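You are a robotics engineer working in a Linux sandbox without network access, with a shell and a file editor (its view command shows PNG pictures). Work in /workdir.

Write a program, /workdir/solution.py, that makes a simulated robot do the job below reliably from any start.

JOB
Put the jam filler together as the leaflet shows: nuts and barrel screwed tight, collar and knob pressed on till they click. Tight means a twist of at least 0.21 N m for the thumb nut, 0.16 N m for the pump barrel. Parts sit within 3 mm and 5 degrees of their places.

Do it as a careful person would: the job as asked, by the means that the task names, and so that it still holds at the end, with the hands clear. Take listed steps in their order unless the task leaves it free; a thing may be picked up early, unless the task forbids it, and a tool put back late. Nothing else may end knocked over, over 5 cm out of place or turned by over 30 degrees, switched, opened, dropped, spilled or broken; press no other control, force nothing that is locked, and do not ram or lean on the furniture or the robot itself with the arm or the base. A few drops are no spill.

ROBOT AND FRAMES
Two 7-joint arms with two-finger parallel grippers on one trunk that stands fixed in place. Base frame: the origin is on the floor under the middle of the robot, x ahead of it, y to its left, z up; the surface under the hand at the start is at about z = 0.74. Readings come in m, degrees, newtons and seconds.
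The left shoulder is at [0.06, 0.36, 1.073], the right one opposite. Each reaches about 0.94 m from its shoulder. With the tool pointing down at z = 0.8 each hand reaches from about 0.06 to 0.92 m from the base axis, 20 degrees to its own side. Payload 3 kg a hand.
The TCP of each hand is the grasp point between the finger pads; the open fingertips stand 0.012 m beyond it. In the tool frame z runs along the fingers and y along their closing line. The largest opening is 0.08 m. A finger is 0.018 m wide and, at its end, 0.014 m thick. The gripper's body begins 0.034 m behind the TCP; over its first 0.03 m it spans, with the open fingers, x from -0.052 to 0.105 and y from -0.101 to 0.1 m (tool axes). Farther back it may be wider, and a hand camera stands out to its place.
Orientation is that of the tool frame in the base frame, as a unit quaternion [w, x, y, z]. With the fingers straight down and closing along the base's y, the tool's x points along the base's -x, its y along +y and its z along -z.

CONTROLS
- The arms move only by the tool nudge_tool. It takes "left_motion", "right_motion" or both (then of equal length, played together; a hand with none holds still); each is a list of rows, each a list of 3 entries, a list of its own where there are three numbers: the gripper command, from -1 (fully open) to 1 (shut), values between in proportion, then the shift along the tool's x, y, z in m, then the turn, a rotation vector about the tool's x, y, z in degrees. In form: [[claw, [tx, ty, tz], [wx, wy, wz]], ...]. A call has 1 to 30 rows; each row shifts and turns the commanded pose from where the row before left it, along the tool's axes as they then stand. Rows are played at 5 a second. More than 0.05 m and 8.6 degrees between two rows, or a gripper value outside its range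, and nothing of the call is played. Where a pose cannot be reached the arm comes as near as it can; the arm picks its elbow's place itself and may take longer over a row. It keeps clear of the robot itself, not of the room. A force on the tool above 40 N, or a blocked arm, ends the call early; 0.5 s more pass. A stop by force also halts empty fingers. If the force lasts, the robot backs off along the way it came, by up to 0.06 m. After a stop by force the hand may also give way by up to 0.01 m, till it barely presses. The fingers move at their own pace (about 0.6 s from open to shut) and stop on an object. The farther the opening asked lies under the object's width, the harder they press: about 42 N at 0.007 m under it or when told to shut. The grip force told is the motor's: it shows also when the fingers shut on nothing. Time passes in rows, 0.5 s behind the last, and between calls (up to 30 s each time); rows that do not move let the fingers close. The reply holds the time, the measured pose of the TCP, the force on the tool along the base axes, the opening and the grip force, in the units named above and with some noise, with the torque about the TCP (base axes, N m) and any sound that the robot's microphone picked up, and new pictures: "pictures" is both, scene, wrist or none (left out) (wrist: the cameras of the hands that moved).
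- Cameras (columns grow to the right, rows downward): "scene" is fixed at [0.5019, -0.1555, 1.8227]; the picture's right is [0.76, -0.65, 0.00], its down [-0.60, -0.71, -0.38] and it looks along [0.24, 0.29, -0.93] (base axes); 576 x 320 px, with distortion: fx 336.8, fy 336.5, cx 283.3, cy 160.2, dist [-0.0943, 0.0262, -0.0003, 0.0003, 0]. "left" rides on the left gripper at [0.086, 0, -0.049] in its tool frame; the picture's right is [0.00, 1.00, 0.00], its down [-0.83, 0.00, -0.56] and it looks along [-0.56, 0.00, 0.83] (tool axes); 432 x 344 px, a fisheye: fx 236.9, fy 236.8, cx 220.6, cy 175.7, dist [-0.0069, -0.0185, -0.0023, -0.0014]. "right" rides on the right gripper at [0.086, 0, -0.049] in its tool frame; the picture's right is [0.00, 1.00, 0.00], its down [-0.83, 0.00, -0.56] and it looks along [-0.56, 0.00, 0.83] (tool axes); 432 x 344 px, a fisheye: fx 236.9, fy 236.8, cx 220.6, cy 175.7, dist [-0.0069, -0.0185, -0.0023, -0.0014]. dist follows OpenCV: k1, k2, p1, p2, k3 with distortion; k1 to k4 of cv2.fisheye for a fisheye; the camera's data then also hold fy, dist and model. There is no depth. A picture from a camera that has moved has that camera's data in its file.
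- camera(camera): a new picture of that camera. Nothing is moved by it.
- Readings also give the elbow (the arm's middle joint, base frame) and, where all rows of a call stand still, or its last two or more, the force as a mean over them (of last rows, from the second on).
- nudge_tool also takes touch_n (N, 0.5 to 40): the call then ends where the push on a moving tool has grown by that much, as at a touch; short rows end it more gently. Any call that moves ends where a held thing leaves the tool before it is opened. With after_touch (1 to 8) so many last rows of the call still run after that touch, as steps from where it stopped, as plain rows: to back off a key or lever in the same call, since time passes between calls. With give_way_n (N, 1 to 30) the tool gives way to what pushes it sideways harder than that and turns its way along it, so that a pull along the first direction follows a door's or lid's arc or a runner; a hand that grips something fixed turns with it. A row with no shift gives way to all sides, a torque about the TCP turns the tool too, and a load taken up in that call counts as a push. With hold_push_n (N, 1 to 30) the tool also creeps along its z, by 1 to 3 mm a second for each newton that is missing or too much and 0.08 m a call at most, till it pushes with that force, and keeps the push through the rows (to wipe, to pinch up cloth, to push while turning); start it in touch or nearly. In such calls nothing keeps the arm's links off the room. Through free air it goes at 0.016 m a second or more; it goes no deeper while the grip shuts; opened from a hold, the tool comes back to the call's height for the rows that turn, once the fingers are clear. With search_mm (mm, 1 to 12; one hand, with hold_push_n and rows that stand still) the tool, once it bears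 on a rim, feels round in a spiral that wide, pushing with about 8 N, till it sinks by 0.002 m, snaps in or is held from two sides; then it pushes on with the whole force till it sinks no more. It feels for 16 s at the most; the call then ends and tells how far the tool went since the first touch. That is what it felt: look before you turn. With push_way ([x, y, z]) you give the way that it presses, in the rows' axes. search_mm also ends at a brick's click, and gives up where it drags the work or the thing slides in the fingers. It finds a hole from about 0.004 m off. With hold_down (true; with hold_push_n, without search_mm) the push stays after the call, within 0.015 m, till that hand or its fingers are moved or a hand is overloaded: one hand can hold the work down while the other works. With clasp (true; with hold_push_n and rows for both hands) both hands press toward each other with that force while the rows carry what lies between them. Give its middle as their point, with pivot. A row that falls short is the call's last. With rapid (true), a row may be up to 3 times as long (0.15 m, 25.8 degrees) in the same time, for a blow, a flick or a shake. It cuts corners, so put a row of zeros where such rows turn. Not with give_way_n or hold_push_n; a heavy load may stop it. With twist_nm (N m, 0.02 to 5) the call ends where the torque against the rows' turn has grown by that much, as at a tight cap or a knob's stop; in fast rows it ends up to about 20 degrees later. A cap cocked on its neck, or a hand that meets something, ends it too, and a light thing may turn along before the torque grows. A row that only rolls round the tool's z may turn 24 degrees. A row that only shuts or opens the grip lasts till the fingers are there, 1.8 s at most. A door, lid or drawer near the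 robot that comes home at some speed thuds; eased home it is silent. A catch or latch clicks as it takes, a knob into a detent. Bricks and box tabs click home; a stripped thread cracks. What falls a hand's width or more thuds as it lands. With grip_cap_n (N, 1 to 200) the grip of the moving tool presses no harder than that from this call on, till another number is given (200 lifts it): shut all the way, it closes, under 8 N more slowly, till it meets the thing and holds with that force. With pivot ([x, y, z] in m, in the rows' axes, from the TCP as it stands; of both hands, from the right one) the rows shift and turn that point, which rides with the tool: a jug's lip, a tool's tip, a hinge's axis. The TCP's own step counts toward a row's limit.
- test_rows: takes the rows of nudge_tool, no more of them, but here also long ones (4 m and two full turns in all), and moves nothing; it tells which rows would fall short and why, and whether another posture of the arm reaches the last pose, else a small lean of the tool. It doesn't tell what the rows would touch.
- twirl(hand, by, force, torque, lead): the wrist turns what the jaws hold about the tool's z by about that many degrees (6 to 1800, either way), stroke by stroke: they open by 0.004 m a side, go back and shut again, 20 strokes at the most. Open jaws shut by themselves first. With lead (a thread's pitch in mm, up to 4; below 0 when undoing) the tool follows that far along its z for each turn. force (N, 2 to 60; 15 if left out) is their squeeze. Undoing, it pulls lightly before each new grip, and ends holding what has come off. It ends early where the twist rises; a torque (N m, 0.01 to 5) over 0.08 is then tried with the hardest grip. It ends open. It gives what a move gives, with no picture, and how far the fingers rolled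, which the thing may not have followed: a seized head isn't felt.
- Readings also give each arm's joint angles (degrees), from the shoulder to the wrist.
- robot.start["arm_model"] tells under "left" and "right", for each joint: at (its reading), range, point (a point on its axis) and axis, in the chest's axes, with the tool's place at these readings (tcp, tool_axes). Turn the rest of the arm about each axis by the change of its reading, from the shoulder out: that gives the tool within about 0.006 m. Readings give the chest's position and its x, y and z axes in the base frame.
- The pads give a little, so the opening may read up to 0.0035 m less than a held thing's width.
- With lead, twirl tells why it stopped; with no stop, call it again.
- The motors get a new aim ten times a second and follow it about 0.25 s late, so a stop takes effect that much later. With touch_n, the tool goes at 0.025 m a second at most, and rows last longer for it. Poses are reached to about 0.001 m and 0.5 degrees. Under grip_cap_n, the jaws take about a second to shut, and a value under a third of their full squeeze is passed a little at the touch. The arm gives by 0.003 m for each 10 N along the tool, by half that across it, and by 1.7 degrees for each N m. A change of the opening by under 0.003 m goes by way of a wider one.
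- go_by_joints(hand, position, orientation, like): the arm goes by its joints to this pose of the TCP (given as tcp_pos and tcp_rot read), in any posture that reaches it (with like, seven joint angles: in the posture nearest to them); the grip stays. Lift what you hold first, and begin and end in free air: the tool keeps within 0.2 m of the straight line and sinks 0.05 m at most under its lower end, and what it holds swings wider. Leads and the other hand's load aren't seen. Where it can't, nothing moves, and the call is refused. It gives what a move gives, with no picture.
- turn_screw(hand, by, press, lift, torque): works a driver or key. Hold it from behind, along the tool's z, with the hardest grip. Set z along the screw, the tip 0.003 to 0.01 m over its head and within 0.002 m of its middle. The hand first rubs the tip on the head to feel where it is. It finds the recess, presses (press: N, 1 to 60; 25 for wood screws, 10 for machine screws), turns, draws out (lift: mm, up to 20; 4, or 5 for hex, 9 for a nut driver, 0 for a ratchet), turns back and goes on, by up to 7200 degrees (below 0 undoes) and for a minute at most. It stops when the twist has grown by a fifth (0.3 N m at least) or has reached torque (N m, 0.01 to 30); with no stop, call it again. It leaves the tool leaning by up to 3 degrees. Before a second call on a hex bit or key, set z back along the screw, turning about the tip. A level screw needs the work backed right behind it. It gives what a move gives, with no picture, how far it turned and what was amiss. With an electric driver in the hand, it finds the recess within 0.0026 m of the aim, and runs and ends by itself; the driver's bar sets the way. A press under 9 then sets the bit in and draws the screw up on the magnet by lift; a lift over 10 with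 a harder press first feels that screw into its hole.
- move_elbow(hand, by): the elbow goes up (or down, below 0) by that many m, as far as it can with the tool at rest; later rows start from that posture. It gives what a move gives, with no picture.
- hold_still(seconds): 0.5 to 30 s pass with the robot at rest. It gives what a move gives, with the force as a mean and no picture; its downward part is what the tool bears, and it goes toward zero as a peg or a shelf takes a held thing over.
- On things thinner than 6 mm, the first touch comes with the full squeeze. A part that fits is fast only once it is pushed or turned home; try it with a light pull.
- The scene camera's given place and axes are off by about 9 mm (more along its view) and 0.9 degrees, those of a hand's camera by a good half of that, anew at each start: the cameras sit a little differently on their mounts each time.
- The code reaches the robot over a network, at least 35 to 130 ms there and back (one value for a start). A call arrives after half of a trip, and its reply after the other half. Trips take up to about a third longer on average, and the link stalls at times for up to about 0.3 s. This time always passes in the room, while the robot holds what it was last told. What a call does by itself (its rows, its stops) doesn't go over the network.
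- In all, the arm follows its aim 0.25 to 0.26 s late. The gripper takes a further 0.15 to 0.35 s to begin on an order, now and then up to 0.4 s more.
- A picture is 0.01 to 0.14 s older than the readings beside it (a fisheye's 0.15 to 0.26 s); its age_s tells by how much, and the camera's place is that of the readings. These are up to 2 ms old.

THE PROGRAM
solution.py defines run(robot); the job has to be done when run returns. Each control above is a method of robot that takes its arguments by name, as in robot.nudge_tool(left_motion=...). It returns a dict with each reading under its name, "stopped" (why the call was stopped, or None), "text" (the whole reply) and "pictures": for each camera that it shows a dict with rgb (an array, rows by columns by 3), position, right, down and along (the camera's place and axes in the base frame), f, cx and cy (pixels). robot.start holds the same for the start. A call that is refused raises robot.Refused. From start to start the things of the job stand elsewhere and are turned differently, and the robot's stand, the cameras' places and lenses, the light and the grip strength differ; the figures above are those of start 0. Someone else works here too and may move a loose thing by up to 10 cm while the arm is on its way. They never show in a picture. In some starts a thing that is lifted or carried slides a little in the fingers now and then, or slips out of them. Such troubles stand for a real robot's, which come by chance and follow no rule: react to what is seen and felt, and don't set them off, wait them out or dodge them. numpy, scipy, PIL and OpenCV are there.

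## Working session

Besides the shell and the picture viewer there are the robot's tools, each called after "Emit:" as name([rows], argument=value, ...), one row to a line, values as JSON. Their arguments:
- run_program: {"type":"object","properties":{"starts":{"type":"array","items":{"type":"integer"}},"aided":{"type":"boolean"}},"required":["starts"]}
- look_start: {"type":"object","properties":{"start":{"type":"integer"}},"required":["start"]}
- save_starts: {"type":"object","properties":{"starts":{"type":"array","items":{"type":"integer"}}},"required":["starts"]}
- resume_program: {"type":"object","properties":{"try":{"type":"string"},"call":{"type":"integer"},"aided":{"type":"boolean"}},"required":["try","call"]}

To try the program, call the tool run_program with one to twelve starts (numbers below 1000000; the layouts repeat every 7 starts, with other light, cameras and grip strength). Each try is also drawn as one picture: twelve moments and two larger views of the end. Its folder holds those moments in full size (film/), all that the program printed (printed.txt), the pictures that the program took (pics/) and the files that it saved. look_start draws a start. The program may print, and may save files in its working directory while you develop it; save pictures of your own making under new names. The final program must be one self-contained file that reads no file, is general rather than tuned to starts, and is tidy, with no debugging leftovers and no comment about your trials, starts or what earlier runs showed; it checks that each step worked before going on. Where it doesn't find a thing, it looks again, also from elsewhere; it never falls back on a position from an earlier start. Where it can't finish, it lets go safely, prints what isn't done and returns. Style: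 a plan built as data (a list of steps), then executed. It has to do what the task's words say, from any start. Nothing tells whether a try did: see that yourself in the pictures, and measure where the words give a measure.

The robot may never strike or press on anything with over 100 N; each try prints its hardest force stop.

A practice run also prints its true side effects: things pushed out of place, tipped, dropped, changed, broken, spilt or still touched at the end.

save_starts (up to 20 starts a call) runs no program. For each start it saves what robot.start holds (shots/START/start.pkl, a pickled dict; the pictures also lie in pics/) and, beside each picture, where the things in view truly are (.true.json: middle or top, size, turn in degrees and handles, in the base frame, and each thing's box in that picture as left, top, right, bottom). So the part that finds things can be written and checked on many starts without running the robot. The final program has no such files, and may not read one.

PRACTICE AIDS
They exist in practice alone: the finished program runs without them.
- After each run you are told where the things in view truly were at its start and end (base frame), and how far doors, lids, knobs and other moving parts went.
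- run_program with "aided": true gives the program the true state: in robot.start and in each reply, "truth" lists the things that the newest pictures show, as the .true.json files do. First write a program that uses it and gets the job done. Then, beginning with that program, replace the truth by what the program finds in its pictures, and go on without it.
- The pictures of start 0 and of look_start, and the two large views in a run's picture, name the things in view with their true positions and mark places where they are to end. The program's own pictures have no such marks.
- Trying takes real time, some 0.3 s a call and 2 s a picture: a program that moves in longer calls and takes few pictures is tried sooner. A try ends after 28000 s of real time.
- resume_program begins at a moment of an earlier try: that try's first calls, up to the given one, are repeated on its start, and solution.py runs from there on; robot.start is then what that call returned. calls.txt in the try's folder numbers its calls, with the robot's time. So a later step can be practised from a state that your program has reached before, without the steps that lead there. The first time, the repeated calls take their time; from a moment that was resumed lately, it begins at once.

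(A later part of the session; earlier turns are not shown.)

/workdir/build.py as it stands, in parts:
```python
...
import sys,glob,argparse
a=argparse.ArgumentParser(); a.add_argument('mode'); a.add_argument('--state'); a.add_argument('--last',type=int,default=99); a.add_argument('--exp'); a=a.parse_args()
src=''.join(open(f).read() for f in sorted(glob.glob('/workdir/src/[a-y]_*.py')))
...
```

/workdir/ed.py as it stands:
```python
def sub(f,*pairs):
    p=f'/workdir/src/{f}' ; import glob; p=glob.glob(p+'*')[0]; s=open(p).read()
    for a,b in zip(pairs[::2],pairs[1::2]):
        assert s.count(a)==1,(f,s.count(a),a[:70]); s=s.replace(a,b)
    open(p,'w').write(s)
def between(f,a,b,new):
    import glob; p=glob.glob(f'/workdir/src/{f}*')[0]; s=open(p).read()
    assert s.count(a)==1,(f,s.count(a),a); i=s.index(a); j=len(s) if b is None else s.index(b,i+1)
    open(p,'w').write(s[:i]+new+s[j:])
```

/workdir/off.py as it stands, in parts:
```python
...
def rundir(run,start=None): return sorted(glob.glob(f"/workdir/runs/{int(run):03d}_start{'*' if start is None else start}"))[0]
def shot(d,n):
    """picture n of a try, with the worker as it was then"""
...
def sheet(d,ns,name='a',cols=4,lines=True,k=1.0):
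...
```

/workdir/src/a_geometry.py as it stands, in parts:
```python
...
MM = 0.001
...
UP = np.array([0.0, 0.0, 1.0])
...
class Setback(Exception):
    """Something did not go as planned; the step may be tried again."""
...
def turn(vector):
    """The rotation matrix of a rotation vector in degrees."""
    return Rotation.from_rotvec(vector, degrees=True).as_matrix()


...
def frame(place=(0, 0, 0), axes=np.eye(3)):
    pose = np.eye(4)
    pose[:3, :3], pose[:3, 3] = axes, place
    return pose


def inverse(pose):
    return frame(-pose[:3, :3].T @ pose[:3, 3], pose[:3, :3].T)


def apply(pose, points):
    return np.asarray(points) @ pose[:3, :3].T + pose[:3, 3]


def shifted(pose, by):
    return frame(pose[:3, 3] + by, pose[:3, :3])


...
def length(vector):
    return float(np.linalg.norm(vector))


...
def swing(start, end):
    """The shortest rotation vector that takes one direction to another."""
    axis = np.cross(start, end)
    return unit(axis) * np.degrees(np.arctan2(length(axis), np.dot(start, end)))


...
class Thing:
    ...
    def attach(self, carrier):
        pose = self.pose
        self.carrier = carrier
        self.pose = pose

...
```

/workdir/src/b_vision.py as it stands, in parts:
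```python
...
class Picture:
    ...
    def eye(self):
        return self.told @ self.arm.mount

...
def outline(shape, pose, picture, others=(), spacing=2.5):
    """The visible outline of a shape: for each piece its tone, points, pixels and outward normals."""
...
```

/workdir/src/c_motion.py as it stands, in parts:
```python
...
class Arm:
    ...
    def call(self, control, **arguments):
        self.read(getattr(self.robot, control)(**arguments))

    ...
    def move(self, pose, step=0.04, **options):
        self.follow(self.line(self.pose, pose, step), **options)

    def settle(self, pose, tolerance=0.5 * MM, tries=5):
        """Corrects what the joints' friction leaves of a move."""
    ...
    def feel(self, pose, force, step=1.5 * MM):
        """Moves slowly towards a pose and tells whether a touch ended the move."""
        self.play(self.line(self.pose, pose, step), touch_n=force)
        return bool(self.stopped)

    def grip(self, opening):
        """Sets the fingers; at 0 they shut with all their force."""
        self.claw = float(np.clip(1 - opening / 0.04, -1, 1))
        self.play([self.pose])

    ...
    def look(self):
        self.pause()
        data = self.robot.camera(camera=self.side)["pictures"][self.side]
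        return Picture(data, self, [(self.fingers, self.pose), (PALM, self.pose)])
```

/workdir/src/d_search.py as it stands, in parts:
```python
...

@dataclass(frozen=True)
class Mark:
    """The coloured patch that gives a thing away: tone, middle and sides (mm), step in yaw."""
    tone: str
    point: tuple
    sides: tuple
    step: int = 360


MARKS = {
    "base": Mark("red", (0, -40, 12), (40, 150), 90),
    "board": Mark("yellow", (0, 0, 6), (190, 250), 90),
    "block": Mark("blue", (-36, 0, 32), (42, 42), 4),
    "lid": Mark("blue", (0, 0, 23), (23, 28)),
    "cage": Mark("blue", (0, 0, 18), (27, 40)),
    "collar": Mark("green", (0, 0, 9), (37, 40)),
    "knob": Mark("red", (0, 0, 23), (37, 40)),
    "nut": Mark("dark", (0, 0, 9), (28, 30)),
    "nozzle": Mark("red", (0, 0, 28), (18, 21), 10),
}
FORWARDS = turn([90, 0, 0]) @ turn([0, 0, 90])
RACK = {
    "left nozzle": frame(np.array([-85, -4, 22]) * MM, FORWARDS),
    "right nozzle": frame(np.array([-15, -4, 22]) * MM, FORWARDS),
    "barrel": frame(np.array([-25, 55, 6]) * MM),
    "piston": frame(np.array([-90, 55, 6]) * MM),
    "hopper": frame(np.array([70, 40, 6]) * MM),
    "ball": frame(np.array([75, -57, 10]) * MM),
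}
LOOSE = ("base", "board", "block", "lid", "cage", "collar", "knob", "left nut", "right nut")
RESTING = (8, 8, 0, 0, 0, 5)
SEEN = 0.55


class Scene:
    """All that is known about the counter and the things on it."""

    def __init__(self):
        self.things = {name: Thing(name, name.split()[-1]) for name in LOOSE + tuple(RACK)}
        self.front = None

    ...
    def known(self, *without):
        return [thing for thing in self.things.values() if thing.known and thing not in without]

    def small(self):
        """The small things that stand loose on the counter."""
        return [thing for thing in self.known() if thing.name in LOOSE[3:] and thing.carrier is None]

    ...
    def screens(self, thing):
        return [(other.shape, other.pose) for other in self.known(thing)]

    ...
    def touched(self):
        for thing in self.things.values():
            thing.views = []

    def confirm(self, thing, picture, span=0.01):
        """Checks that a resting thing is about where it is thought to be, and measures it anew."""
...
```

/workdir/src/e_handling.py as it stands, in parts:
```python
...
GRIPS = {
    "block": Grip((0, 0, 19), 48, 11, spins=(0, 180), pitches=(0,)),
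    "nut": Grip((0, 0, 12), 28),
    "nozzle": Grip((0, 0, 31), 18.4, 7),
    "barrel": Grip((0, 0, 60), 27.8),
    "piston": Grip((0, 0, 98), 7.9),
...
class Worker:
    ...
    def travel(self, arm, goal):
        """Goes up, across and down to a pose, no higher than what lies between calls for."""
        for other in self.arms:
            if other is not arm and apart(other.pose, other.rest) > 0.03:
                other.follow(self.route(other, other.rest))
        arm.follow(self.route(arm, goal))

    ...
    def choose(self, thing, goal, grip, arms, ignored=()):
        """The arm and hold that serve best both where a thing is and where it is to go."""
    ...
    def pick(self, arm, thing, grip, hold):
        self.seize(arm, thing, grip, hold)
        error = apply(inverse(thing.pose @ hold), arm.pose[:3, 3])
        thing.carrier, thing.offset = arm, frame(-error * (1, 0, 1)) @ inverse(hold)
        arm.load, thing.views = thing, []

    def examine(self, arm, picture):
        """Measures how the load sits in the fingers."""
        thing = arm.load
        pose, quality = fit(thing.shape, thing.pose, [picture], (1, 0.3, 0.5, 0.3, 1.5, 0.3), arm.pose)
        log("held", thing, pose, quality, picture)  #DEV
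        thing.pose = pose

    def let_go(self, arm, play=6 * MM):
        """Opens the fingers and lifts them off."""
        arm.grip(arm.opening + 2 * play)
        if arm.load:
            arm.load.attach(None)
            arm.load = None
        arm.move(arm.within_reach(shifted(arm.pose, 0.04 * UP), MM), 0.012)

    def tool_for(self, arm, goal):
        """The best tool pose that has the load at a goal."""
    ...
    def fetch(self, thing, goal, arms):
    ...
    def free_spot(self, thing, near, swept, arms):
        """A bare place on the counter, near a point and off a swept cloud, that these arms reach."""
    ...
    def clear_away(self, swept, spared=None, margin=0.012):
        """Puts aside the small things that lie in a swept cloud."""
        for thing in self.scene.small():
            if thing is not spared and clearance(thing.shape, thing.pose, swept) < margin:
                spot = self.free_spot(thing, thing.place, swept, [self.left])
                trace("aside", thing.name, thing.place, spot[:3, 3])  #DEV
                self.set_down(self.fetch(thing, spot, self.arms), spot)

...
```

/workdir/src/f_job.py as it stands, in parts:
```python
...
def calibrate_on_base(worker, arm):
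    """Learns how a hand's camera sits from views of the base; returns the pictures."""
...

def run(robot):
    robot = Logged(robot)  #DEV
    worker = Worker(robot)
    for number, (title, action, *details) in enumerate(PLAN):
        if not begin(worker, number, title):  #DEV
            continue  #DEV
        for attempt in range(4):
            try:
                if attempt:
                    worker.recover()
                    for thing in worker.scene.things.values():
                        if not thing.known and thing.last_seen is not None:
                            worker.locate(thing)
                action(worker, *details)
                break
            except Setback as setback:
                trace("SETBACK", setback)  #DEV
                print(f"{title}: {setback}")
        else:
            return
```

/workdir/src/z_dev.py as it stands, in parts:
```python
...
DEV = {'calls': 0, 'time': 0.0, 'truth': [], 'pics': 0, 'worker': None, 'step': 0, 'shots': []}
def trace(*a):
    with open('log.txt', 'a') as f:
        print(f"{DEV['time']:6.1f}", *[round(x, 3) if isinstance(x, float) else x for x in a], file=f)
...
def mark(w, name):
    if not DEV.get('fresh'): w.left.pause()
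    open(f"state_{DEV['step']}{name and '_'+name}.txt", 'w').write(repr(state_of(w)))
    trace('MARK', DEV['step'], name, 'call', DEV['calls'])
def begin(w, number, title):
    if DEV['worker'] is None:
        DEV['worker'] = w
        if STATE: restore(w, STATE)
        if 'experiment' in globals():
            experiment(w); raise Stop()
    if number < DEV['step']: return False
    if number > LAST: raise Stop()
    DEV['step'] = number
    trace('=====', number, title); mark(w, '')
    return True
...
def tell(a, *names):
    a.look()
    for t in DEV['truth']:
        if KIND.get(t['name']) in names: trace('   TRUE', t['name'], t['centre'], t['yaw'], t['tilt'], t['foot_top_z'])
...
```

Emit:
run_program(starts=[1,2,3,4], aided=true)

```text
start 1: the program ran to its end; ended at 223 s after 122 calls; force stops 0; side effects: filler block is still touched; picture: runs/016_start1/film.png
truly, at the start (base frame, m): filler base middle [0.757, 0.166, 0.784], turned -62.0 degrees; pump block middle [0.87, 0.479, 0.756], turned -108.0 degrees; jam nozzle middle [0.747, -0.043, 0.762], turned -87.0 degrees; jam nozzle middle [0.75, -0.113, 0.762], turned -87.0 degrees; valve cage middle [0.775, 0.49, 0.758], turned -79.0 degrees; valve ball middle [0.747, -0.203, 0.759], turned -87.0 degrees; jam hopper middle [0.842, -0.194, 0.796], turned -87.0 degrees; hopper lid middle [0.672, 0.452, 0.757], turned -77.0 degrees; piston middle [0.85, -0.033, 0.802], turned -87.0 degrees; thumb nut middle [0.7, 0.338, 0.747], turned -94.0 degrees; thumb nut middle [0.877, 0.343, 0.747], turned -88.0 degrees; pump barrel middle [0.853, -0.098, 0.783], turned -87.0 degrees; barrel collar middle [0.586, 0.006, 0.748], turned -89.0 degrees; pump knob middle [0.64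, -0.087, 0.755], turned -95.0 degrees
truly, at the end (base frame, m): filler base middle [0.672, 0.172, 0.784], turned -73.0 degrees; pump block middle [0.689, 0.177, 0.845], turned -73.0 degrees; jam nozzle middle [0.747, -0.043, 0.762], turned -87.0 degrees; jam nozzle middle [0.75, -0.113, 0.762], turned -87.0 degrees; valve cage middle [0.776, 0.593, 0.758], turned -71.0 degrees; valve ball middle [0.747, -0.203, 0.759], turned -87.0 degrees; jam hopper middle [0.842, -0.194, 0.796], turned -87.0 degrees; hopper lid middle [0.672, 0.452, 0.757], turned -77.0 degrees; piston middle [0.85, -0.033, 0.802], turned -87.0 degrees; thumb nut middle [0.7, 0.338, 0.747], turned -94.0 degrees; thumb nut middle [0.877, 0.343, 0.747], turned -88.0 degrees; pump barrel middle [0.853, -0.098, 0.783], turned -87.0 degrees; barrel collar middle [0.586, 0.006, 0.748], turned -89.0 degrees; pump knob middle [0.64, -0.087, 0.755], turned -95.0 degrees; draining board middle [0.799, -0.126, 0.752], turned -87.0 degrees; jam filler leaflet middle [1.127, 0.285, 0.873], turned -92.0 degrees
stop
step 4 time 222.6 pics 28 real 382

start 2: the program ran to its end; ended at 241 s after 132 calls; force stops 0; side effects: filler block is still touched; picture: runs/016_start2/film.png
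truly, at the start (base frame, m): filler base middle [0.812, 0.155, 0.784], turned -109.0 degrees; pump block middle [0.844, 0.427, 0.756], turned -86.0 degrees; jam nozzle middle [0.778, -0.04, 0.762], turned -91.0 degrees; jam nozzle middle [0.776, -0.11, 0.762], turned -91.0 degrees; valve cage middle [0.765, 0.549, 0.758], turned -114.0 degrees; valve ball middle [0.767, -0.199, 0.759], turned -91.0 degrees; jam hopper middle [0.862, -0.196, 0.796], turned -91.0 degrees; hopper lid middle [0.662, 0.45, 0.757], turned -80.0 degrees; piston middle [0.881, -0.037, 0.802], turned -91.0 degrees; thumb nut middle [0.658, 0.296, 0.747], turned -105.0 degrees; thumb nut middle [0.761, 0.354, 0.747], turned -88.0 degrees; pump barrel middle [0.879, -0.102, 0.783], turned -91.0 degrees; barrel collar middle [0.604, 0.034, 0.748], turned -82.0 degrees; pump knob middle [0.671, -0.103, 0.755], turned -75.0 degrees; draining board middle [0.824, -0.126, 0.752], turned -91.0 degrees
truly, at the end (base frame, m): filler base middle [0.675, 0.167, 0.784], turned -66.0 degrees; pump block middle [0.689, 0.174, 0.857], turned -65.0 degrees; jam nozzle middle [0.778, -0.04, 0.762], turned -91.0 degrees; jam nozzle middle [0.776, -0.11, 0.762], turned -91.0 degrees; valve cage middle [0.765, 0.549, 0.758], turned -114.0 degrees; valve ball middle [0.767, -0.199, 0.759], turned -91.0 degrees; jam hopper middle [0.862, -0.196, 0.796], turned -91.0 degrees; hopper lid middle [0.662, 0.45, 0.757], turned -80.0 degrees; piston middle [0.881, -0.037, 0.802], turned -91.0 degrees; thumb nut middle [0.615, 0.346, 0.747], turned -96.0 degrees; thumb nut middle [0.761, 0.354, 0.747], turned -88.0 degrees; pump barrel middle [0.879, -0.102, 0.783], turned -91.0 degrees; barrel collar middle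 [0.604, 0.034, 0.748], turned -82.0 degrees; pump knob middle [0.671, -0.103, 0.755], turned -75.0 degrees; draining board middle [0.824, -0.126, 0.752], turned -91.0 degrees; jam filler leaflet middle [1.098, 0.171, 0.873], turned -93.0 degrees
block onto the studs: the base is not where it was
block onto the studs: the base is not where it was
block onto the studs: the base is not where it was
block onto the studs: the base is not where it was
step 4 time 241.2 pics 31 real 401

start 3: the program ran to its end; ended at 242 s after 129 calls; force stops 0; side effects: filler block is still touched; picture: runs/016_start3/film.png
truly, at the start (base frame, m): filler base middle [0.787, 0.187, 0.784], turned -109.0 degrees; pump block middle [0.915, 0.453, 0.756], turned -98.0 degrees; jam nozzle middle [0.758, -0.008, 0.762], turned -91.0 degrees; jam nozzle middle [0.757, -0.078, 0.762], turned -91.0 degrees; valve cage middle [0.799, 0.534, 0.758], turned -86.0 degrees; valve ball middle [0.748, -0.168, 0.759], turned -91.0 degrees; jam hopper middle [0.843, -0.164, 0.796], turned -91.0 degrees; hopper lid middle [0.665, 0.46, 0.757], turned -116.0 degrees; piston middle [0.861, -0.005, 0.802], turned -91.0 degrees; thumb nut middle [0.823, 0.393, 0.747], turned -109.0 degrees; thumb nut middle [0.827, 0.455, 0.747], turned -76.0 degrees; pump barrel middle [0.86, -0.07, 0.783], turned -91.0 degrees; barrel collar middle [0.588, -0.003, 0.748], turned -99.0 degrees; pump knob middle [0.619, -0.108, 0.755], turned -101.0 degrees; draining board middle [0.804, -0.094, 0.752], turned -91.0 degrees
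truly, at the end (base frame, m): filler base middle [0.685, 0.185, 0.784], turned -67.0 degrees; pump block middle [0.701, 0.19, 0.832], turned -67.0 degrees; jam nozzle middle [0.758, -0.008, 0.762], turned -91.0 degrees; jam nozzle middle [0.757, -0.078, 0.762], turned -91.0 degrees; valve cage middle [0.799, 0.534, 0.758], turned -86.0 degrees; valve ball middle [0.748, -0.168, 0.759], turned -91.0 degrees; jam hopper middle [0.843, -0.164, 0.796], turned -91.0 degrees; hopper lid middle [0.665, 0.46, 0.757], turned -116.0 degrees; piston middle [0.861, -0.005, 0.802], turned -91.0 degrees; thumb nut middle [0.727, 0.371, 0.747], turned -109.0 degrees; thumb nut middle [0.727, 0.559, 0.747], turned -39.0 degrees; pump barrel middle [0.86, -0.07, 0.783], turned -91.0 degrees; barrel collar middle [0.588, -0.003, 0.748], turned -99.0 degrees; pump knob middle [0.619, -0.108, 0.755], turned -101.0 degrees; draining board middle [0.804, -0.094, 0.752], turned -91.0 degrees; jam filler leaflet middle [1.094, 0.285, 0.873], turned -94.0 degrees
stop
step 4 time 242.5 pics 28 real 415

start 4: the program ran to its end; ended at 326 s after 142 calls; force stops 0; side effects: none; picture: runs/016_start4/film.png
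truly, at the start (base frame, m): filler base middle [0.77, 0.162, 0.784], turned -68.0 degrees; pump block middle [0.844, 0.432, 0.756], turned -96.0 degrees; jam nozzle middle [0.78, -0.081, 0.762], turned -87.0 degrees; jam nozzle middle [0.783, -0.151, 0.762], turned -87.0 degrees; valve cage middle [0.766, 0.481, 0.758], turned -81.0 degrees; valve ball middle [0.78, -0.241, 0.759], turned -87.0 degrees; jam hopper middle [0.875, -0.232, 0.796], turned -87.0 degrees; hopper lid middle [0.672, 0.455, 0.757], turned -98.0 degrees; piston middle [0.882, -0.071, 0.802], turned -87.0 degrees; thumb nut middle [0.752, 0.335, 0.747], turned -84.0 degrees; thumb nut middle [0.642, 0.338, 0.747], turned -87.0 degrees; pump barrel middle [0.885, -0.136, 0.783], turned -87.0 degrees; barrel collar middle [0.658, -0.038, 0.748], turned -110.0 degrees; pump knob middle [0.648, -0.114, 0.755], turned -119.0 degrees; draining board middle [0.832, -0.164, 0.752], turned -87.0 degrees
truly, at the end (base frame, m): filler base middle [0.678, 0.176, 0.784], turned -74.0 degrees; pump block middle [0.693, 0.18, 0.796], turned -75.0 degrees; jam nozzle middle [0.78, -0.081, 0.762], turned -87.0 degrees; jam nozzle middle [0.783, -0.151, 0.762], turned -87.0 degrees; valve cage middle [0.766, 0.481, 0.758], turned -81.0 degrees; valve ball middle [0.78, -0.241, 0.759], turned -87.0 degrees; jam hopper middle [0.875, -0.232, 0.796], turned -87.0 degrees; hopper lid middle [0.672, 0.455, 0.757], turned -98.0 degrees; piston middle [0.882, -0.071, 0.802], turned -87.0 degrees; thumb nut middle [0.68, 0.261, 0.823], turned 59.0 degrees; thumb nut middle [0.642, 0.338, 0.747], turned -87.0 degrees; pump barrel middle [0.885, -0.136, 0.783], turned -87.0 degrees; barrel collar middle [0.658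, -0.038, 0.748], turned -110.0 degrees; pump knob middle [0.648, -0.114, 0.755], turned -119.0 degrees; jam filler leaflet middle [1.031, 0.37, 0.873], turned -94.0 degrees
stop
step 5 time 326.2 pics 33 real 523
```

```bash
cd /workdir; V=1 W=260 ./lg 16 4 'MARK.5.presented'; for s in 1 2 3; do echo; V=1 W=220 ./lg 16 $s '=====.4' | tail -22; done
```

```text
 233.7 MARK 5 presented call 127
 235.4 #128 l 23 {'touch_n': 3} [680.6 260.2 842.8] y-15.1 t1.4 F -0.3 0.3 0.4 M 0.01 0.03 0.0 w 26.7 32.5 TOUCH6
 235.4 err [ 0.8366 -0.3944 16.9564]
 236.4 TRUE thumb nut [0.681, 0.26, 0.835] -117.0 2 [0.827, 0.843]
 236.4 TRUE thumb nut [0.642, 0.338, 0.747] -87.0 0 [0.74, 0.755]
 238.7 #131 l 8 {'hold_push_n': 4} [680.5 261.1 836.5] y-105.3 t1.4 F -2.7 2.7 -0.3 M 0.02 0.02 0.0 w 26.7 31.8
 238.7 err [ 0.2309 -0.9318 10.6679]
 239.7 TRUE thumb nut [0.68, 0.261, 0.829] 153.0 1 [0.821, 0.837]
 239.7 TRUE thumb nut [0.642, 0.338, 0.747] -87.0 0 [0.74, 0.755]
 242.1 #134 l 8 {'hold_push_n': 4} [680. 261.2 834.4] y164.6 t1.3 F -3.3 3.7 1.5 M 0.25 -0.14 -0.04 w 26.4 31.9
 242.1 err [-0.7738 -1.5264 8.5781]
 243.1 TRUE thumb nut [0.68, 0.261, 0.827] 60.0 0 [0.819, 0.834]
 243.1 TRUE thumb nut [0.642, 0.338, 0.747] -87.0 0 [0.74, 0.755]
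 271.0 #137 l twirl {'by': 360, 'force': 15, 'torque': 0.25, 'lead': 1.5} [680. 261.2 832.8] y164.7 t1.5 F 0.6 0.1 0.6 M 0.01 0.03 -0.02 w 42.1 0.1 fingers rolled: 360.0 strokes: 3
 272.1 TRUE thumb nut [0.68, 0.261, 0.825] 60.0 0 [0.818, 0.833]
 272.1 TRUE thumb nut [0.642, 0.338, 0.747] -87.0 0 [0.74, 0.755]
 325.1 #140 l twirl {'by': 720, 'force': 15, 'torque': 0.25, 'lead': 1.5} [679.2 261.3 831. ] y163.8 t1.7 F -0.6 -0.6 0.2 M -0.01 0.03 -0.01 w 42.1 0.0 fingers rolled: 720.0 strokes: 5
 326.2 TRUE thumb nut [0.68, 0.261, 0.823] 59.0 0 [0.815, 0.83]
 326.2 TRUE thumb nut [0.642, 0.338, 0.747] -87.0 0 [0.74, 0.755]

 191.4 #99 l 5 [774.5 595.9 781.9] y15.1 t0.3 F 0.0 -0.1 0.2 M -0.03 -0.04 0.02 w 27.7 22.2
 192.5 held cage q 0.84 pic 24 [774.7 595.6 750.2] yaw 15.1 lean [-0.3 0.3] d [ 0.2 0.1 -0.1] err [-0.2 -0.3 -0.6] tyaw -71.0 ttilt 1
 194.8 #102 l 8 {'touch_n': 2} [774.9 592.9 772.6] y14.9 t0.3 F -1.0 -0.2 0.8 M 0.0 0.0 0.01 w 27.7 21.9
 196.3 #103 l 1 [775. 593.2 772.7] y14.9 t0.3 F 0.0 -1.0 0.7 M 0.02 -0.02 -0.02 w 39.5 0.0
 197.6 #104 l 4 [776.2 592.1 813.4] y14.9 t0.3 F -0.1 0.2 -0.4 M -0.01 0.0 -0.02 w 39.5 0.1
 202.4 #105 l 20 [834.6 470. 806.8] y-109.0 t0.1 F 0.2 0.0 0.5 M -0.01 -0.01 0.01 w 70.6 0.0
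 203.5 confirm block q 0.96 pic 25 [835.6 468.5 740. ] yaw -109.0 d [ 0.2 -0. 0. ] err [ 0.1 0.4 -0.1] tyaw -109.0 ttilt 0
 206.7 #108 l 12 {'touch_n': 4} [834.7 467.3 762.2] y-109.0 t0.1 F 0.5 -0.3 0.0 M -0.01 -0.01 0.01 w 70.6 0.1
 207.8 confirm block q 0.90 pic 26 [835.8 468.5 740. ] yaw -108.6 d [0.2 0. 0. ] err [ 0.3 0.4 -0.1] tyaw -109.0 ttilt 0
 209.0 #111 l 1 [836.3 468.8 762.2] y-109.0 t0.3 F -0.3 0.3 -0.1 M 0.0 -0.02 0.01 w 70.6 0.1
 210.7 #112 l 1 [836.1 468.9 762.2] y-109.0 t0.2 F 0.3 0.3 0.1 M -0.06 -0.17 0.03 w 48.2 21.9
 214.5 #113 l 14 [693.6 181.9 860.6] y-73.2 t0.5 F -0.4 0.6 -3.1 M 0.01 0.01 -0.03 w 48.2 22.0
 215.6 held block q 0.90 pic 27 [693.4 181.5 838.4] yaw -73.1 lean [-0. 0.1] d [-0.2 -0. 0.2] err [-0.1 -0.1 0.3] tyaw -73.0 ttilt 1
 215.6 confirm base q 0.99 pic 27 [672.4 172.9 740. ] yaw -73.3 d [0.9 0.6 0. ] err [0.4 0.9 1.8] tyaw -73.0 ttilt 0
 216.7 #116 l 1 [696.9 179.9 854.9] y-73.2 t0.5 F -0.3 -0.2 -3.5 M 0.01 0.01 0.02 w 48.2 22.0
 217.5 #117 l 1 [696.9 179.9 854.8] y-73.2 t0.5 F 0.6 0.3 -3.5 M 0.0 0.03 0.0 w 48.2 21.5
 218.3 #118 l 1 [696.8 179.8 855.6] y-73.2 t0.5 F -0.6 -0.5 -4.2 M 0.01 0.02 0.01 w 48.2 21.8
 219.1 #119 l 1 [696.2 180.6 855.1] y-73.2 t0.3 F 0.4 -0.2 -4.2 M -0.03 0.04 0.01 w 48.2 22.3
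 219.8 #120 l 1 [695.9 180.6 853.3] y-73.2 t0.3 F 0.6 0.1 -4.5 M -0.01 -0.03 -0.06 w 48.2 21.9
 220.9 MARK 4 presented call 121
 222.6 #122 l 30 {'touch_n': 6} [697.7 180.7 851.1] y-73.2 t0.3 F -0.4 -0.7 -3.4 M -0.06 -0.02 0.01 w 48.2 22.4 TOUCH6
 222.6 error [ 0.3116 1.1622 49.886 ]

 212.7 #107 l 15 [839.1 424.6 808. ] y-86.9 t0.2 F 0.2 -0.1 -0.4 M 0.01 0.04 -0.01 w 70.1 0.0
 213.8 confirm block q 0.96 pic 25 [837.9 426.3 740. ] yaw -87.1 d [-0.4 0.5 0. ] err [-0. -0.1 -0.1] tyaw -87.0 ttilt 0
 217.1 #110 l 12 {'touch_n': 4} [837.6 427.6 762.6] y-87.4 t0.1 F 0.6 0.7 0.3 M -0.02 0.02 -0.02 w 70.1 0.0
 218.2 confirm block q 0.84 pic 26 [838.2 426.3 740. ] yaw -87.2 d [0.2 0. 0. ] err [ 0.2 -0.1 -0.1] tyaw -87.0 ttilt 0
 219.5 #113 l 1 [837.8 426.3 761.6] y-87.4 t0.1 F 0.6 0.4 0.5 M -0.03 0.02 -0.05 w 70.1 0.0
 221.4 #114 l 1 [838.6 426.7 761.7] y-87.4 t0.0 F 0.2 0.1 0.3 M -0.03 0.08 -0.05 w 48.4 26.6
 225.1 #115 l 13 [696.5 176.5 863.2] y-65.8 t0.3 F 0.1 0.7 -3.9 M 0.02 -0.01 -0.01 w 48.4 26.7
 226.2 held block q 0.90 pic 27 [696.7 176.4 841.8] yaw -65.8 lean [-0.2 -0.1] d [-0. 0.2 0.4] err [ 0.4 -0.2 0.7] tyaw -65.0 ttilt 0
 226.2 confirm base q 0.00 pic 27 [674.6 166.5 740. ] yaw -65.6 d [0. 0. 0.] err [-0.4 -0.5 1.8] tyaw -66.0 ttilt 0
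 226.2 SETBACK the base is not where it was
 230.1 #120 l 3 [698. 176.8 862.5] y-65.3 t0.5 F 0.0 -0.3 -4.1 M 0.01 0.02 0.0 w 48.4 26.6
 231.2 held block q 0.90 pic 28 [697.6 176.8 840.9] yaw -65.2 lean [ 0.2 -0.1] d [-0.5 -0.3 -0.1] err [-0.6 -0.1 -0.2] tyaw -65.0 ttilt 1
 231.2 confirm base q 0.42 pic 28 [674.3 165.4 740. ] yaw -66.0 d [-0.3 -1.2 0. ] err [-0.7 -1.6 1.8] tyaw -66.0 ttilt 0
 231.2 SETBACK the base is not where it was
 235.1 #125 l 3 [697.8 177.6 862.6] y-65.7 t0.3 F -0.8 1.2 -4.0 M -0.03 0.03 0.0 w 48.4 26.8
 236.2 held block q 0.91 pic 29 [697.7 177.1 841.3] yaw -65.7 lean [-0.3 -0.1] d [ 0.3 -0.1 -0. ] err [-0.6 -0.5 0.2] tyaw -65.0 ttilt 0
 236.2 confirm base q 0.38 pic 29 [674.2 166.3 740. ] yaw -66.4 d [-0.4 -0.2 0. ] err [-0.8 -0.7 1.8] tyaw -66.0 ttilt 0
 236.2 SETBACK the base is not where it was
 240.1 #130 l 3 [696.9 177.3 862.4] y-65.8 t0.5 F 1.5 -0.1 -4.2 M 0.0 -0.02 0.02 w 48.4 27.1
 241.2 held block q 0.91 pic 30 [696.8 176.9 841. ] yaw -65.8 lean [ 0.2 -0.1] d [ 0.1 0. -0.1] err [-0.4 -0.8 -0.2] tyaw -65.0 ttilt 1
 241.2 confirm base q 0.33 pic 30 [673.9 166.2 740. ] yaw -66.2 d [-0.7 -0.3 0. ] err [-1.1 -0.8 1.8] tyaw -66.0 ttilt 0
 241.2 SETBACK the base is not where it was

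 207.8 ===== 4 block onto the studs
 215.1 MARK 4 call 110
 215.1 choose block left 41.827 (-99.21951778567119, array([ 0., -0., 0.]))
 219.7 #111 l 17 [838.9 439.8 805.3] y-99.0 t0.3 F 0.5 -0.2 0.1 M 0.01 -0.02 0.03 w 70.5 0.1
 220.8 confirm block q 0.95 pic 25 [839.4 442.7 740. ] yaw -99.2 d [0.1 1. 0. ] err [-0.4 1.1 -0.1] tyaw -99.0 ttilt 0
 221.8 #114 l 1 [839.2 443.3 806.1] y-99.0 t0.3 F 0.7 -0.4 0.5 M -0.04 0.01 0.02 w 70.5 0.1
 224.8 #115 l 12 {'touch_n': 4} [840. 445.5 764.1] y-99.0 t0.2 F -0.1 0.5 0.0 M 0.01 0.03 -0.01 w 70.5 0.1
 226.0 confirm block q 0.79 pic 26 [839.4 442.7 740. ] yaw -99.1 d [-0.1 -0.1 0. ] err [-0.5 1.1 -0.1] tyaw -99.0 ttilt 0
 227.4 #118 l 1 [839.3 442.2 761.7] y-99.0 t0.2 F 0.2 -1.5 -1.2 M -0.01 0.03 -0.03 w 70.5 0.1
 229.3 #119 l 1 [839.1 442. 761.5] y-99.0 t0.4 F -0.7 -0.6 0.7 M 0.1 0.07 0.12 w 48.1 26.9
 232.8 #120 l 13 [705.7 192.8 862.2] y-67.7 t0.4 F 0.2 -0.5 -4.0 M 0.06 0.0 0.03 w 48.1 26.6
 233.9 held block q 0.91 pic 27 [705.2 193.6 840.5] yaw -67.8 lean [ 0.1 -0.6] d [-0.4 -0.1 0.1] err [-0.3 0.2 0.3] tyaw -68.0 ttilt 0
 233.9 confirm base q 0.93 pic 27 [685.5 185.1 740. ] yaw -67.6 d [0.4 0.5 0. ] err [0.5 0.1 1.8] tyaw -67.0 ttilt 0
 235.0 #123 l 1 [709.8 194.8 853.6] y-67.2 t0.1 F -0.3 0.4 -2.7 M -0.01 0.04 0.0 w 48.1 26.9
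 235.8 #124 l 1 [709.6 193.6 852.6] y-67.6 t0.3 F 0.7 -0.2 -4.2 M -0.02 -0.03 0.03 w 48.1 27.1
 236.6 #125 l 1 [709.9 194. 852.6] y-67.6 t0.3 F -0.5 -0.9 -4.1 M -0.01 0.02 0.01 w 48.1 27.1
 237.4 #126 l 1 [710.6 194.2 854.9] y-67.6 t0.3 F 0.7 0.1 -3.4 M -0.01 0.03 0.03 w 48.1 27.7
 238.3 #127 l 1 [710.7 194.6 853.4] y-67.6 t0.3 F 0.0 -0.8 -4.6 M -0.02 0.0 -0.02 w 48.1 26.8
 239.4 MARK 4 presented call 128
 242.5 #129 l 30 {'touch_n': 6} [709.5 193.8 837.6] y-67.6 t0.3 F -0.4 0.0 -3.8 M -0.03 -0.01 0.08 w 48.1 27.0 TOUCH12
 242.5 error [ 0.2849 0.0395 37.0309]
```

```bash
cd /workdir && python3 - <<'EOF'
from off import *
ims=[]
for s,n in ((2,27),(2,28),(3,27),(4,30)):
    d=rundir(16,s); sheet(d,[n],name='t',cols=1,k=1.4); ims.append(cv2.imread('tmp/t.png'))
    p=shot(d,n); b=p.W.scene['base']; print([(t,len(x)) for t,x,_,_ in outline(b.shape,b.pose,p,p.W.scene.screens(b))])
cv2.imwrite('tmp/a.png',np.vstack([np.hstack(ims[:2]),np.hstack(ims[2:])]))
EOF
```

```text
[('dark', 1)]
[('dark', 42)]
[('dark', 14)]
[('dark', 78), ('steel', 6)]
```

View /workdir/tmp/a.png

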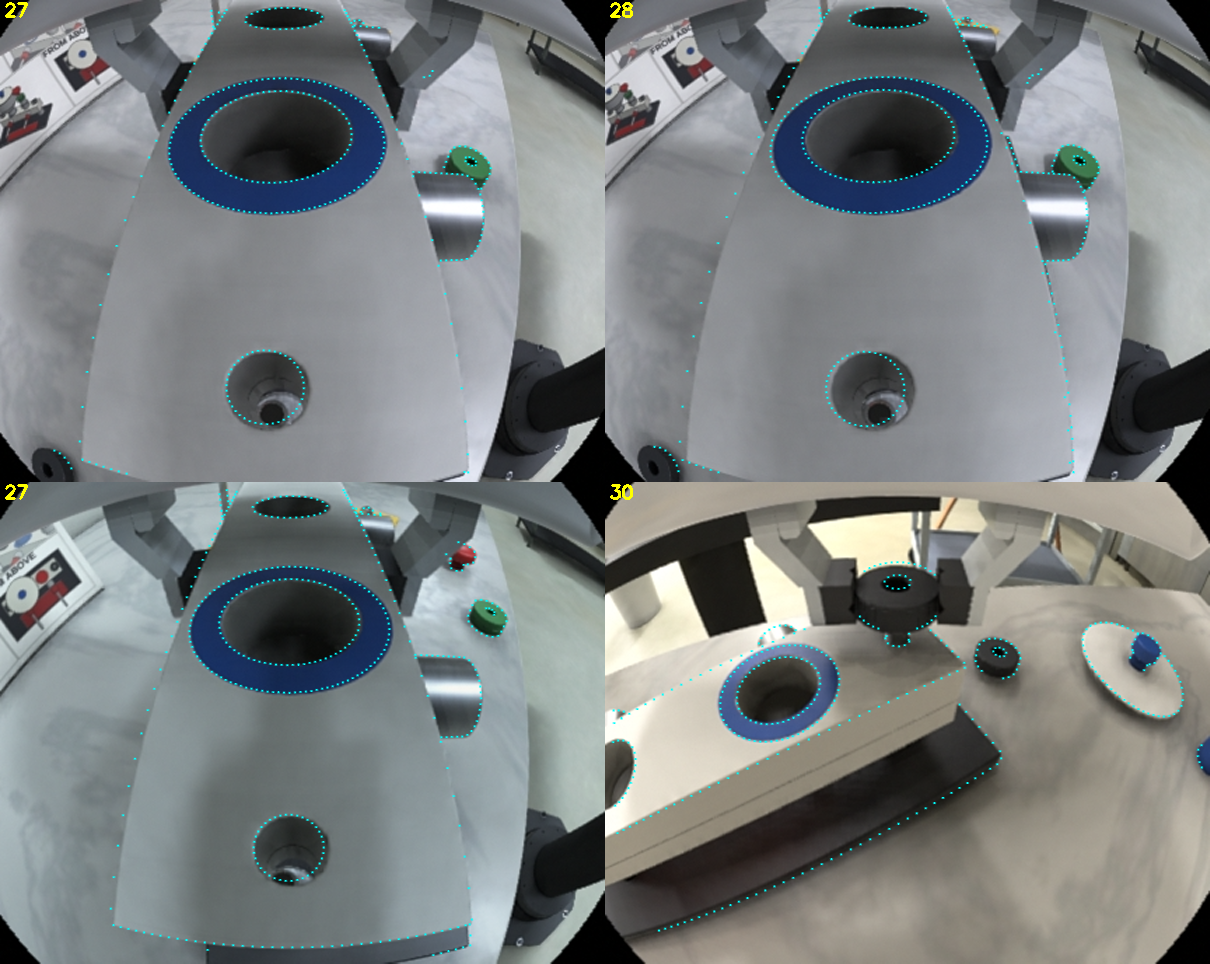

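```bash
cd /workdir
python3 - <<'EOF'
from ed import *
sub('c_','''    def grip(self, opening):''','''    def push(self, way, force, rows=5, roll=0.0, **options):
        """Presses along a direction with a steady force, rolling the tool by so much in each row."""
        motion = [[self.claw, [0, 0, 0], [0, 0, roll]]] * rows
        self.call("nudge_tool", **{f"{self.side}_motion": motion}, hold_push_n=force,
                  push_way=(way @ self.pose[:3, :3]).tolist(), **options)

    def grip(self, opening):''')
sub('d_','''        """The small things that stand loose on the counter."""
        return [thing for thing in self.known() if thing.name in LOOSE[3:] and thing.carrier is None]''',
'''        """The things that stand loose and may be put aside."""
        return [thing for thing in self.known() if thing.name in LOOSE[3:] + ("hopper",) and thing.carrier is None]''')
sub('e_','''                spot = self.free_spot(thing, thing.place, swept, [self.left])''',
'''                nearer = min(self.arms, key=lambda arm: length(thing.place - arm.shoulder))
                spot = self.free_spot(thing, thing.place, swept, [nearer if thing.name in RACK else self.left])''',
'''(1, 0.3, 0.5, 0.3, 1.5, 0.3)''','''(1, 0.3, 0.5, 0.2, 0.5, 0.2)''')
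between('f_','@dataclass(frozen=True)\nclass Seat','def run(robot)','''@dataclass(frozen=True)
class Seat:
    """Where a part belongs on another (mm), and how far it slides along its own axis to get there."""
    part: str
    on: str
    place: tuple
    travel: float
    lying: bool = False

    def pose(self, scene, short=0.0):
        axes = FORWARDS if self.lying else np.eye(3)
        return scene[self.on].pose @ frame(np.array(self.place) * MM, axes) @ frame(short * MM * UP)


class Fitting:
    """A part in a hand on its way into its seat."""

    def __init__(self, worker, seat):
        self.worker, self.scene, self.seat = worker, worker.scene, seat
        self.part = self.scene[seat.part]
        arms = worker.arms[::-1] if seat.part in RACK else worker.arms
        self.arm = self.part.carrier or worker.fetch(self.part, seat.pose(self.scene), arms)
        home = seat.pose(self.scene)
        self.spin = inverse(home) @ worker.tool_for(self.arm, home) @ self.part.offset

    def tool(self, short):
        """The tool pose that has the part so many millimetres short of home."""
        return self.seat.pose(self.scene, short) @ self.spin @ inverse(self.part.offset)

    @property
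    def way(self):
        return -self.seat.pose(self.scene)[:3, 2]

    @property
    def error(self):
        """Where the part is, in millimetres, as seen from its seat."""
        return apply(inverse(self.seat.pose(self.scene)), self.part.place) / MM

    def present(self):
        arm, base = self.arm, self.scene["base"]
        near = self.tool(self.seat.travel + 12)
        anchor = self.scene["block"] if self.scene["block"].fitted else base
        self.worker.travel(arm, shifted(near, -0.085 * base.pose[:3, 1]) if anchor is base else near)
        picture = arm.look()
        self.worker.examine(arm, picture)
        if not self.scene.confirm(anchor, picture):
            raise Setback(f"the {anchor.name} is not where it was")
        if anchor is base:
            arm.move(self.tool(self.seat.travel + 12), 0.02)
        arm.settle(self.tool(self.seat.travel + 3), 0.8 * MM, 3)

    def insert(self, force, short=0.0):
        """Feels the part in until it is no more than so far short of home."""
        arm = self.arm
        arm.feel(self.tool(short - 3), 4)
        trace("felt", self.error)  #DEV
        for _ in range(3):
            if self.error[2] < short + 1.5:
                break
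            arm.push(self.way, force, search_mm=3)
            trace("searched", self.error)  #DEV
        tell(arm, self.part.kind)  #DEV

    def finish(self):
        self.worker.let_go(self.arm)
        self.part.pose = self.seat.pose(self.scene)
        self.part.attach(self.scene[self.seat.on])
        self.part.fitted = True
        self.scene.touched()
        tell(self.arm, self.part.kind, "base")  #DEV


def slide_in(worker, seat, force):
    fitting = Fitting(worker, seat)
    fitting.present()
    mark(worker, "presented")  #DEV
    fitting.insert(10)
    fitting.arm.push(fitting.way, force, 15)
    trace("pushed", fitting.error)  #DEV
    tell(fitting.arm, fitting.part.kind)  #DEV
    fitting.finish()


def drop_in(worker, seat):
    fitting = Fitting(worker, seat)
    fitting.present()
    mark(worker, "presented")  #DEV
    fitting.arm.feel(fitting.tool(seat.travel - 6), 2)
    trace("felt", fitting.error)  #DEV
    fitting.finish()


def tighten(arm, part, torque):
    for _ in range(3):
        arm.call("twirl", hand=arm.side, by=1440, force=15, torque=torque, lead=1.5)
        tell(arm, part.kind)  #DEV
        if "twist" in arm.text or arm.stopped:
            break
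    arm.claw = 1 - arm.opening / 0.04


def screw_on(worker, seat, torque):
    fitting = Fitting(worker, seat)
    fitting.present()
    mark(worker, "presented")  #DEV
    fitting.insert(6, 9)
    arm, part = fitting.arm, fitting.part
    if length(swing(-UP, arm.pose[:3, 2])) > 3:
        worker.let_go(arm)
        tell(arm, part.kind)  #DEV
        mark(worker, "standing")  #DEV
        grip = replace(GRIPS[part.kind], pitches=(0,))
        arm, hold = worker.choose(part, part.pose, grip, worker.arms)
        worker.pick(arm, part, grip, hold)
        fitting.arm = arm
    arm.push(-UP, 4, 8, 11)
    trace("rolled", fitting.error)  #DEV
    tighten(arm, part, torque)
    trace("tight", fitting.error)  #DEV
    fitting.finish()


class Stop(Exception):
    pass


PLAN = [
    ("find the parts", survey),
    ("draw the base within reach", draw_base_in),
    ("calibrate the right camera", lambda worker: calibrate_on_base(worker, worker.right)),
    ("draw the block within reach", draw_block_in),
    ("block onto the studs", slide_in, Seat("block", "base", (0, 25, 39.2), 50), 6),
    ("left thumb nut", screw_on, Seat("left nut", "block", (-82, 0, 31.8), 18), 0.3),
    ("right thumb nut", screw_on, Seat("right nut", "block", (82, 0, 31.8), 18), 0.3),
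    ("left nozzle", slide_in, Seat("left nozzle", "block", (-45, -24.5, 15.8), 18, lying=True), 8),
    ("right nozzle", slide_in, Seat("right nozzle", "block", (45, -24.5, 15.8), 18, lying=True), 8),
    ("pump barrel", screw_on, Seat("barrel", "block", (36, 0, 16), 16), 0.25),
    ("piston", slide_in, Seat("piston", "barrel", (0, 0, 3), 72), 6),
    ("collar", slide_in, Seat("collar", "barrel", (0, 0, 68), 47), 20),
    ("knob", slide_in, Seat("knob", "piston", (0, 0, 100), 12), 20),
    ("valve cage", slide_in, Seat("cage", "block", (-36, 0, 18), 14), 10),
    ("valve ball", drop_in, Seat("ball", "cage", (0, 0, 5), 36)),
    ("hopper", slide_in, Seat("hopper", "block", (-36, 0, 32), 23), 6),
    ("lid", slide_in, Seat("lid", "hopper", (0, 0, 92), 8), 4),
]


''')
sub('z_','''    if number < DEV['step']: return False''','''    if number < DEV['step'] or number in SKIP: return False''')
EOF
sed -i "s/a.add_argument('--exp');/a.add_argument('--exp'); a.add_argument('--skip',default='');/; s/LAST = {a.last}\\\\n/LAST = {a.last}\\\\nSKIP = [{a.skip}]\\\\n/" build.py && cat build.py && python3 build.py dev --skip 6 --last 9
```

```text
"""build.py final | dev [--state file] [--last n] [--exp file]"""
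import sys,glob,argparse
a=argparse.ArgumentParser(); a.add_argument('mode'); a.add_argument('--state'); a.add_argument('--last',type=int,default=99); a.add_argument('--exp'); a.add_argument('--skip',default=''); a=a.parse_args()
src=''.join(open(f).read() for f in sorted(glob.glob('/workdir/src/[a-y]_*.py')))
if a.mode=='final':
    src='\n'.join(l for l in src.split('\n') if not l.rstrip().endswith('#DEV'))
else:
    src+=open('/workdir/src/z_dev.py').read()
    st=open(a.state).read() if a.state else 'None'
    src+=f"\nSTATE = {st}\nLAST = {a.last}\nSKIP = [{a.skip}]\n"
    if a.state: print('resume at call',eval(st)['calls'])
    if a.exp: src+=open(a.exp).read()
compile(src,'solution.py','exec'); open('/workdir/solution.py','w').write(src)
```

Emit:
run_program(starts=[1,2,4], aided=true)

```text
start 1: the program ran to its end; ended at 745 s after 286 calls; force stops 0; side effects: none; picture: runs/017_start1/film.png
truly, at the start (base frame, m): filler base middle [0.757, 0.166, 0.784], turned -62.0 degrees; pump block middle [0.87, 0.479, 0.756], turned -108.0 degrees; jam nozzle middle [0.747, -0.043, 0.762], turned -87.0 degrees; jam nozzle middle [0.75, -0.113, 0.762], turned -87.0 degrees; valve cage middle [0.775, 0.49, 0.758], turned -79.0 degrees; valve ball middle [0.747, -0.203, 0.759], turned -87.0 degrees; jam hopper middle [0.842, -0.194, 0.796], turned -87.0 degrees; hopper lid middle [0.672, 0.452, 0.757], turned -77.0 degrees; piston middle [0.85, -0.033, 0.802], turned -87.0 degrees; thumb nut middle [0.7, 0.338, 0.747], turned -94.0 degrees; thumb nut middle [0.877, 0.343, 0.747], turned -88.0 degrees; pump barrel middle [0.853, -0.098, 0.783], turned -87.0 degrees; barrel collar middle [0.586, 0.006, 0.748], turned -89.0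 degrees; pump knob middle [0.64, -0.087, 0.755], turned -95.0 degrees
truly, at the end (base frame, m): filler base middle [0.676, 0.176, 0.784], turned -73.0 degrees; pump block middle [0.691, 0.18, 0.796], turned -73.0 degrees; jam nozzle middle [0.619, 0.204, 0.794], turned -72.0 degrees; jam nozzle middle [0.645, 0.119, 0.794], turned -73.0 degrees; valve cage middle [0.775, 0.595, 0.758], turned -64.0 degrees; valve ball middle [0.747, -0.203, 0.759], turned -87.0 degrees; jam hopper middle [0.631, -0.283, 0.79], turned -92.0 degrees; hopper lid middle [0.672, 0.452, 0.757], turned -77.0 degrees; piston middle [0.85, -0.033, 0.802], turned -87.0 degrees; thumb nut middle [0.676, 0.261, 0.819], turned -175.0 degrees; thumb nut middle [0.877, 0.343, 0.747], turned -88.0 degrees; pump barrel middle [0.71, 0.148, 0.832], turned -69.0 degrees; barrel collar middle [0.586, 0.006, 0.748], turned -89.0 degrees; pump knob middle [0.64, -0.087, 0.755], turned -95.0 degrees; draining board middle [0.799, -0.125, 0.752], turned -87.0 degrees; jam filler leaflet middle [1.127, 0.285, 0.873], turned -92.0 degrees
stop
step 9 time 744.8 pics 65 real 1146

start 2: the program ran to its end; ended at 803 s after 283 calls; force stops 0; side effects: none; picture: runs/017_start2/film.png
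truly, at the start (base frame, m): filler base middle [0.812, 0.155, 0.784], turned -109.0 degrees; pump block middle [0.844, 0.427, 0.756], turned -86.0 degrees; jam nozzle middle [0.778, -0.04, 0.762], turned -91.0 degrees; jam nozzle middle [0.776, -0.11, 0.762], turned -91.0 degrees; valve cage middle [0.765, 0.549, 0.758], turned -114.0 degrees; valve ball middle [0.767, -0.199, 0.759], turned -91.0 degrees; jam hopper middle [0.862, -0.196, 0.796], turned -91.0 degrees; hopper lid middle [0.662, 0.45, 0.757], turned -80.0 degrees; piston middle [0.881, -0.037, 0.802], turned -91.0 degrees; thumb nut middle [0.658, 0.296, 0.747], turned -105.0 degrees; thumb nut middle [0.761, 0.354, 0.747], turned -88.0 degrees; pump barrel middle [0.879, -0.102, 0.783], turned -91.0 degrees; barrel collar middle [0.604, 0.034, 0.748], turned -82.0 degrees; pump knob middle [0.671, -0.103, 0.755], turned -75.0 degrees; draining board middle [0.824, -0.126, 0.752], turned -91.0 degrees
truly, at the end (base frame, m): filler base middle [0.682, 0.17, 0.784], turned -65.0 degrees; pump block middle [0.696, 0.177, 0.796], turned -65.0 degrees; jam nozzle middle [0.621, 0.192, 0.794], turned -65.0 degrees; jam nozzle middle [0.658, 0.111, 0.794], turned -66.0 degrees; valve cage middle [0.765, 0.549, 0.758], turned -114.0 degrees; valve ball middle [0.767, -0.199, 0.759], turned -91.0 degrees; jam hopper middle [0.63, -0.213, 0.79], turned -124.0 degrees; hopper lid middle [0.662, 0.45, 0.757], turned -80.0 degrees; piston middle [0.88, -0.037, 0.802], turned -91.0 degrees; thumb nut middle [0.616, 0.347, 0.747], turned -106.0 degrees; thumb nut middle [0.67, 0.255, 0.819], turned -121.0 degrees; pump barrel middle [0.719, 0.148, 0.832], turned -78.0 degrees; barrel collar middle [0.604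, 0.034, 0.748], turned -82.0 degrees; pump knob middle [0.671, -0.103, 0.755], turned -75.0 degrees; draining board middle [0.823, -0.125, 0.752], turned -91.0 degrees; jam filler leaflet middle [1.098, 0.171, 0.873], turned -93.0 degrees
stop
step 9 time 803.1 pics 65 real 1237

start 4: the program ran to its end; ended at 777 s after 274 calls; force stops 0; side effects: none; picture: runs/017_start4/film.png
truly, at the start (base frame, m): filler base middle [0.77, 0.162, 0.784], turned -68.0 degrees; pump block middle [0.844, 0.432, 0.756], turned -96.0 degrees; jam nozzle middle [0.78, -0.081, 0.762], turned -87.0 degrees; jam nozzle middle [0.783, -0.151, 0.762], turned -87.0 degrees; valve cage middle [0.766, 0.481, 0.758], turned -81.0 degrees; valve ball middle [0.78, -0.241, 0.759], turned -87.0 degrees; jam hopper middle [0.875, -0.232, 0.796], turned -87.0 degrees; hopper lid middle [0.672, 0.455, 0.757], turned -98.0 degrees; piston middle [0.882, -0.071, 0.802], turned -87.0 degrees; thumb nut middle [0.752, 0.335, 0.747], turned -84.0 degrees; thumb nut middle [0.642, 0.338, 0.747], turned -87.0 degrees; pump barrel middle [0.885, -0.136, 0.783], turned -87.0 degrees; barrel collar middle [0.658, -0.038, 0.748], turned -110.0 degrees; pump knob middle [0.648, -0.114, 0.755], turned -119.0 degrees; draining board middle [0.832, -0.164, 0.752], turned -87.0 degrees
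truly, at the end (base frame, m): filler base middle [0.68, 0.175, 0.784], turned -73.0 degrees; pump block middle [0.696, 0.181, 0.796], turned -72.0 degrees; jam nozzle middle [0.624, 0.205, 0.794], turned -72.0 degrees; jam nozzle middle [0.651, 0.119, 0.794], turned -72.0 degrees; valve cage middle [0.766, 0.481, 0.758], turned -81.0 degrees; valve ball middle [0.78, -0.241, 0.759], turned -87.0 degrees; jam hopper middle [0.634, -0.233, 0.79], turned -133.0 degrees; hopper lid middle [0.672, 0.455, 0.757], turned -98.0 degrees; piston middle [0.882, -0.071, 0.802], turned -87.0 degrees; thumb nut middle [0.679, 0.261, 0.819], turned -141.0 degrees; thumb nut middle [0.642, 0.338, 0.747], turned -87.0 degrees; pump barrel middle [0.715, 0.149, 0.832], turned -89.0 degrees; barrel collar middle [0.658, -0.038, 0.748], turned -110.0 degrees; pump knob middle [0.648, -0.114, 0.755], turned -119.0 degrees; draining board middle [0.832, -0.164, 0.752], turned -87.0 degrees; jam filler leaflet middle [1.031, 0.37, 0.873], turned -94.0 degrees
stop
step 9 time 777.1 pics 62 real 1208
```

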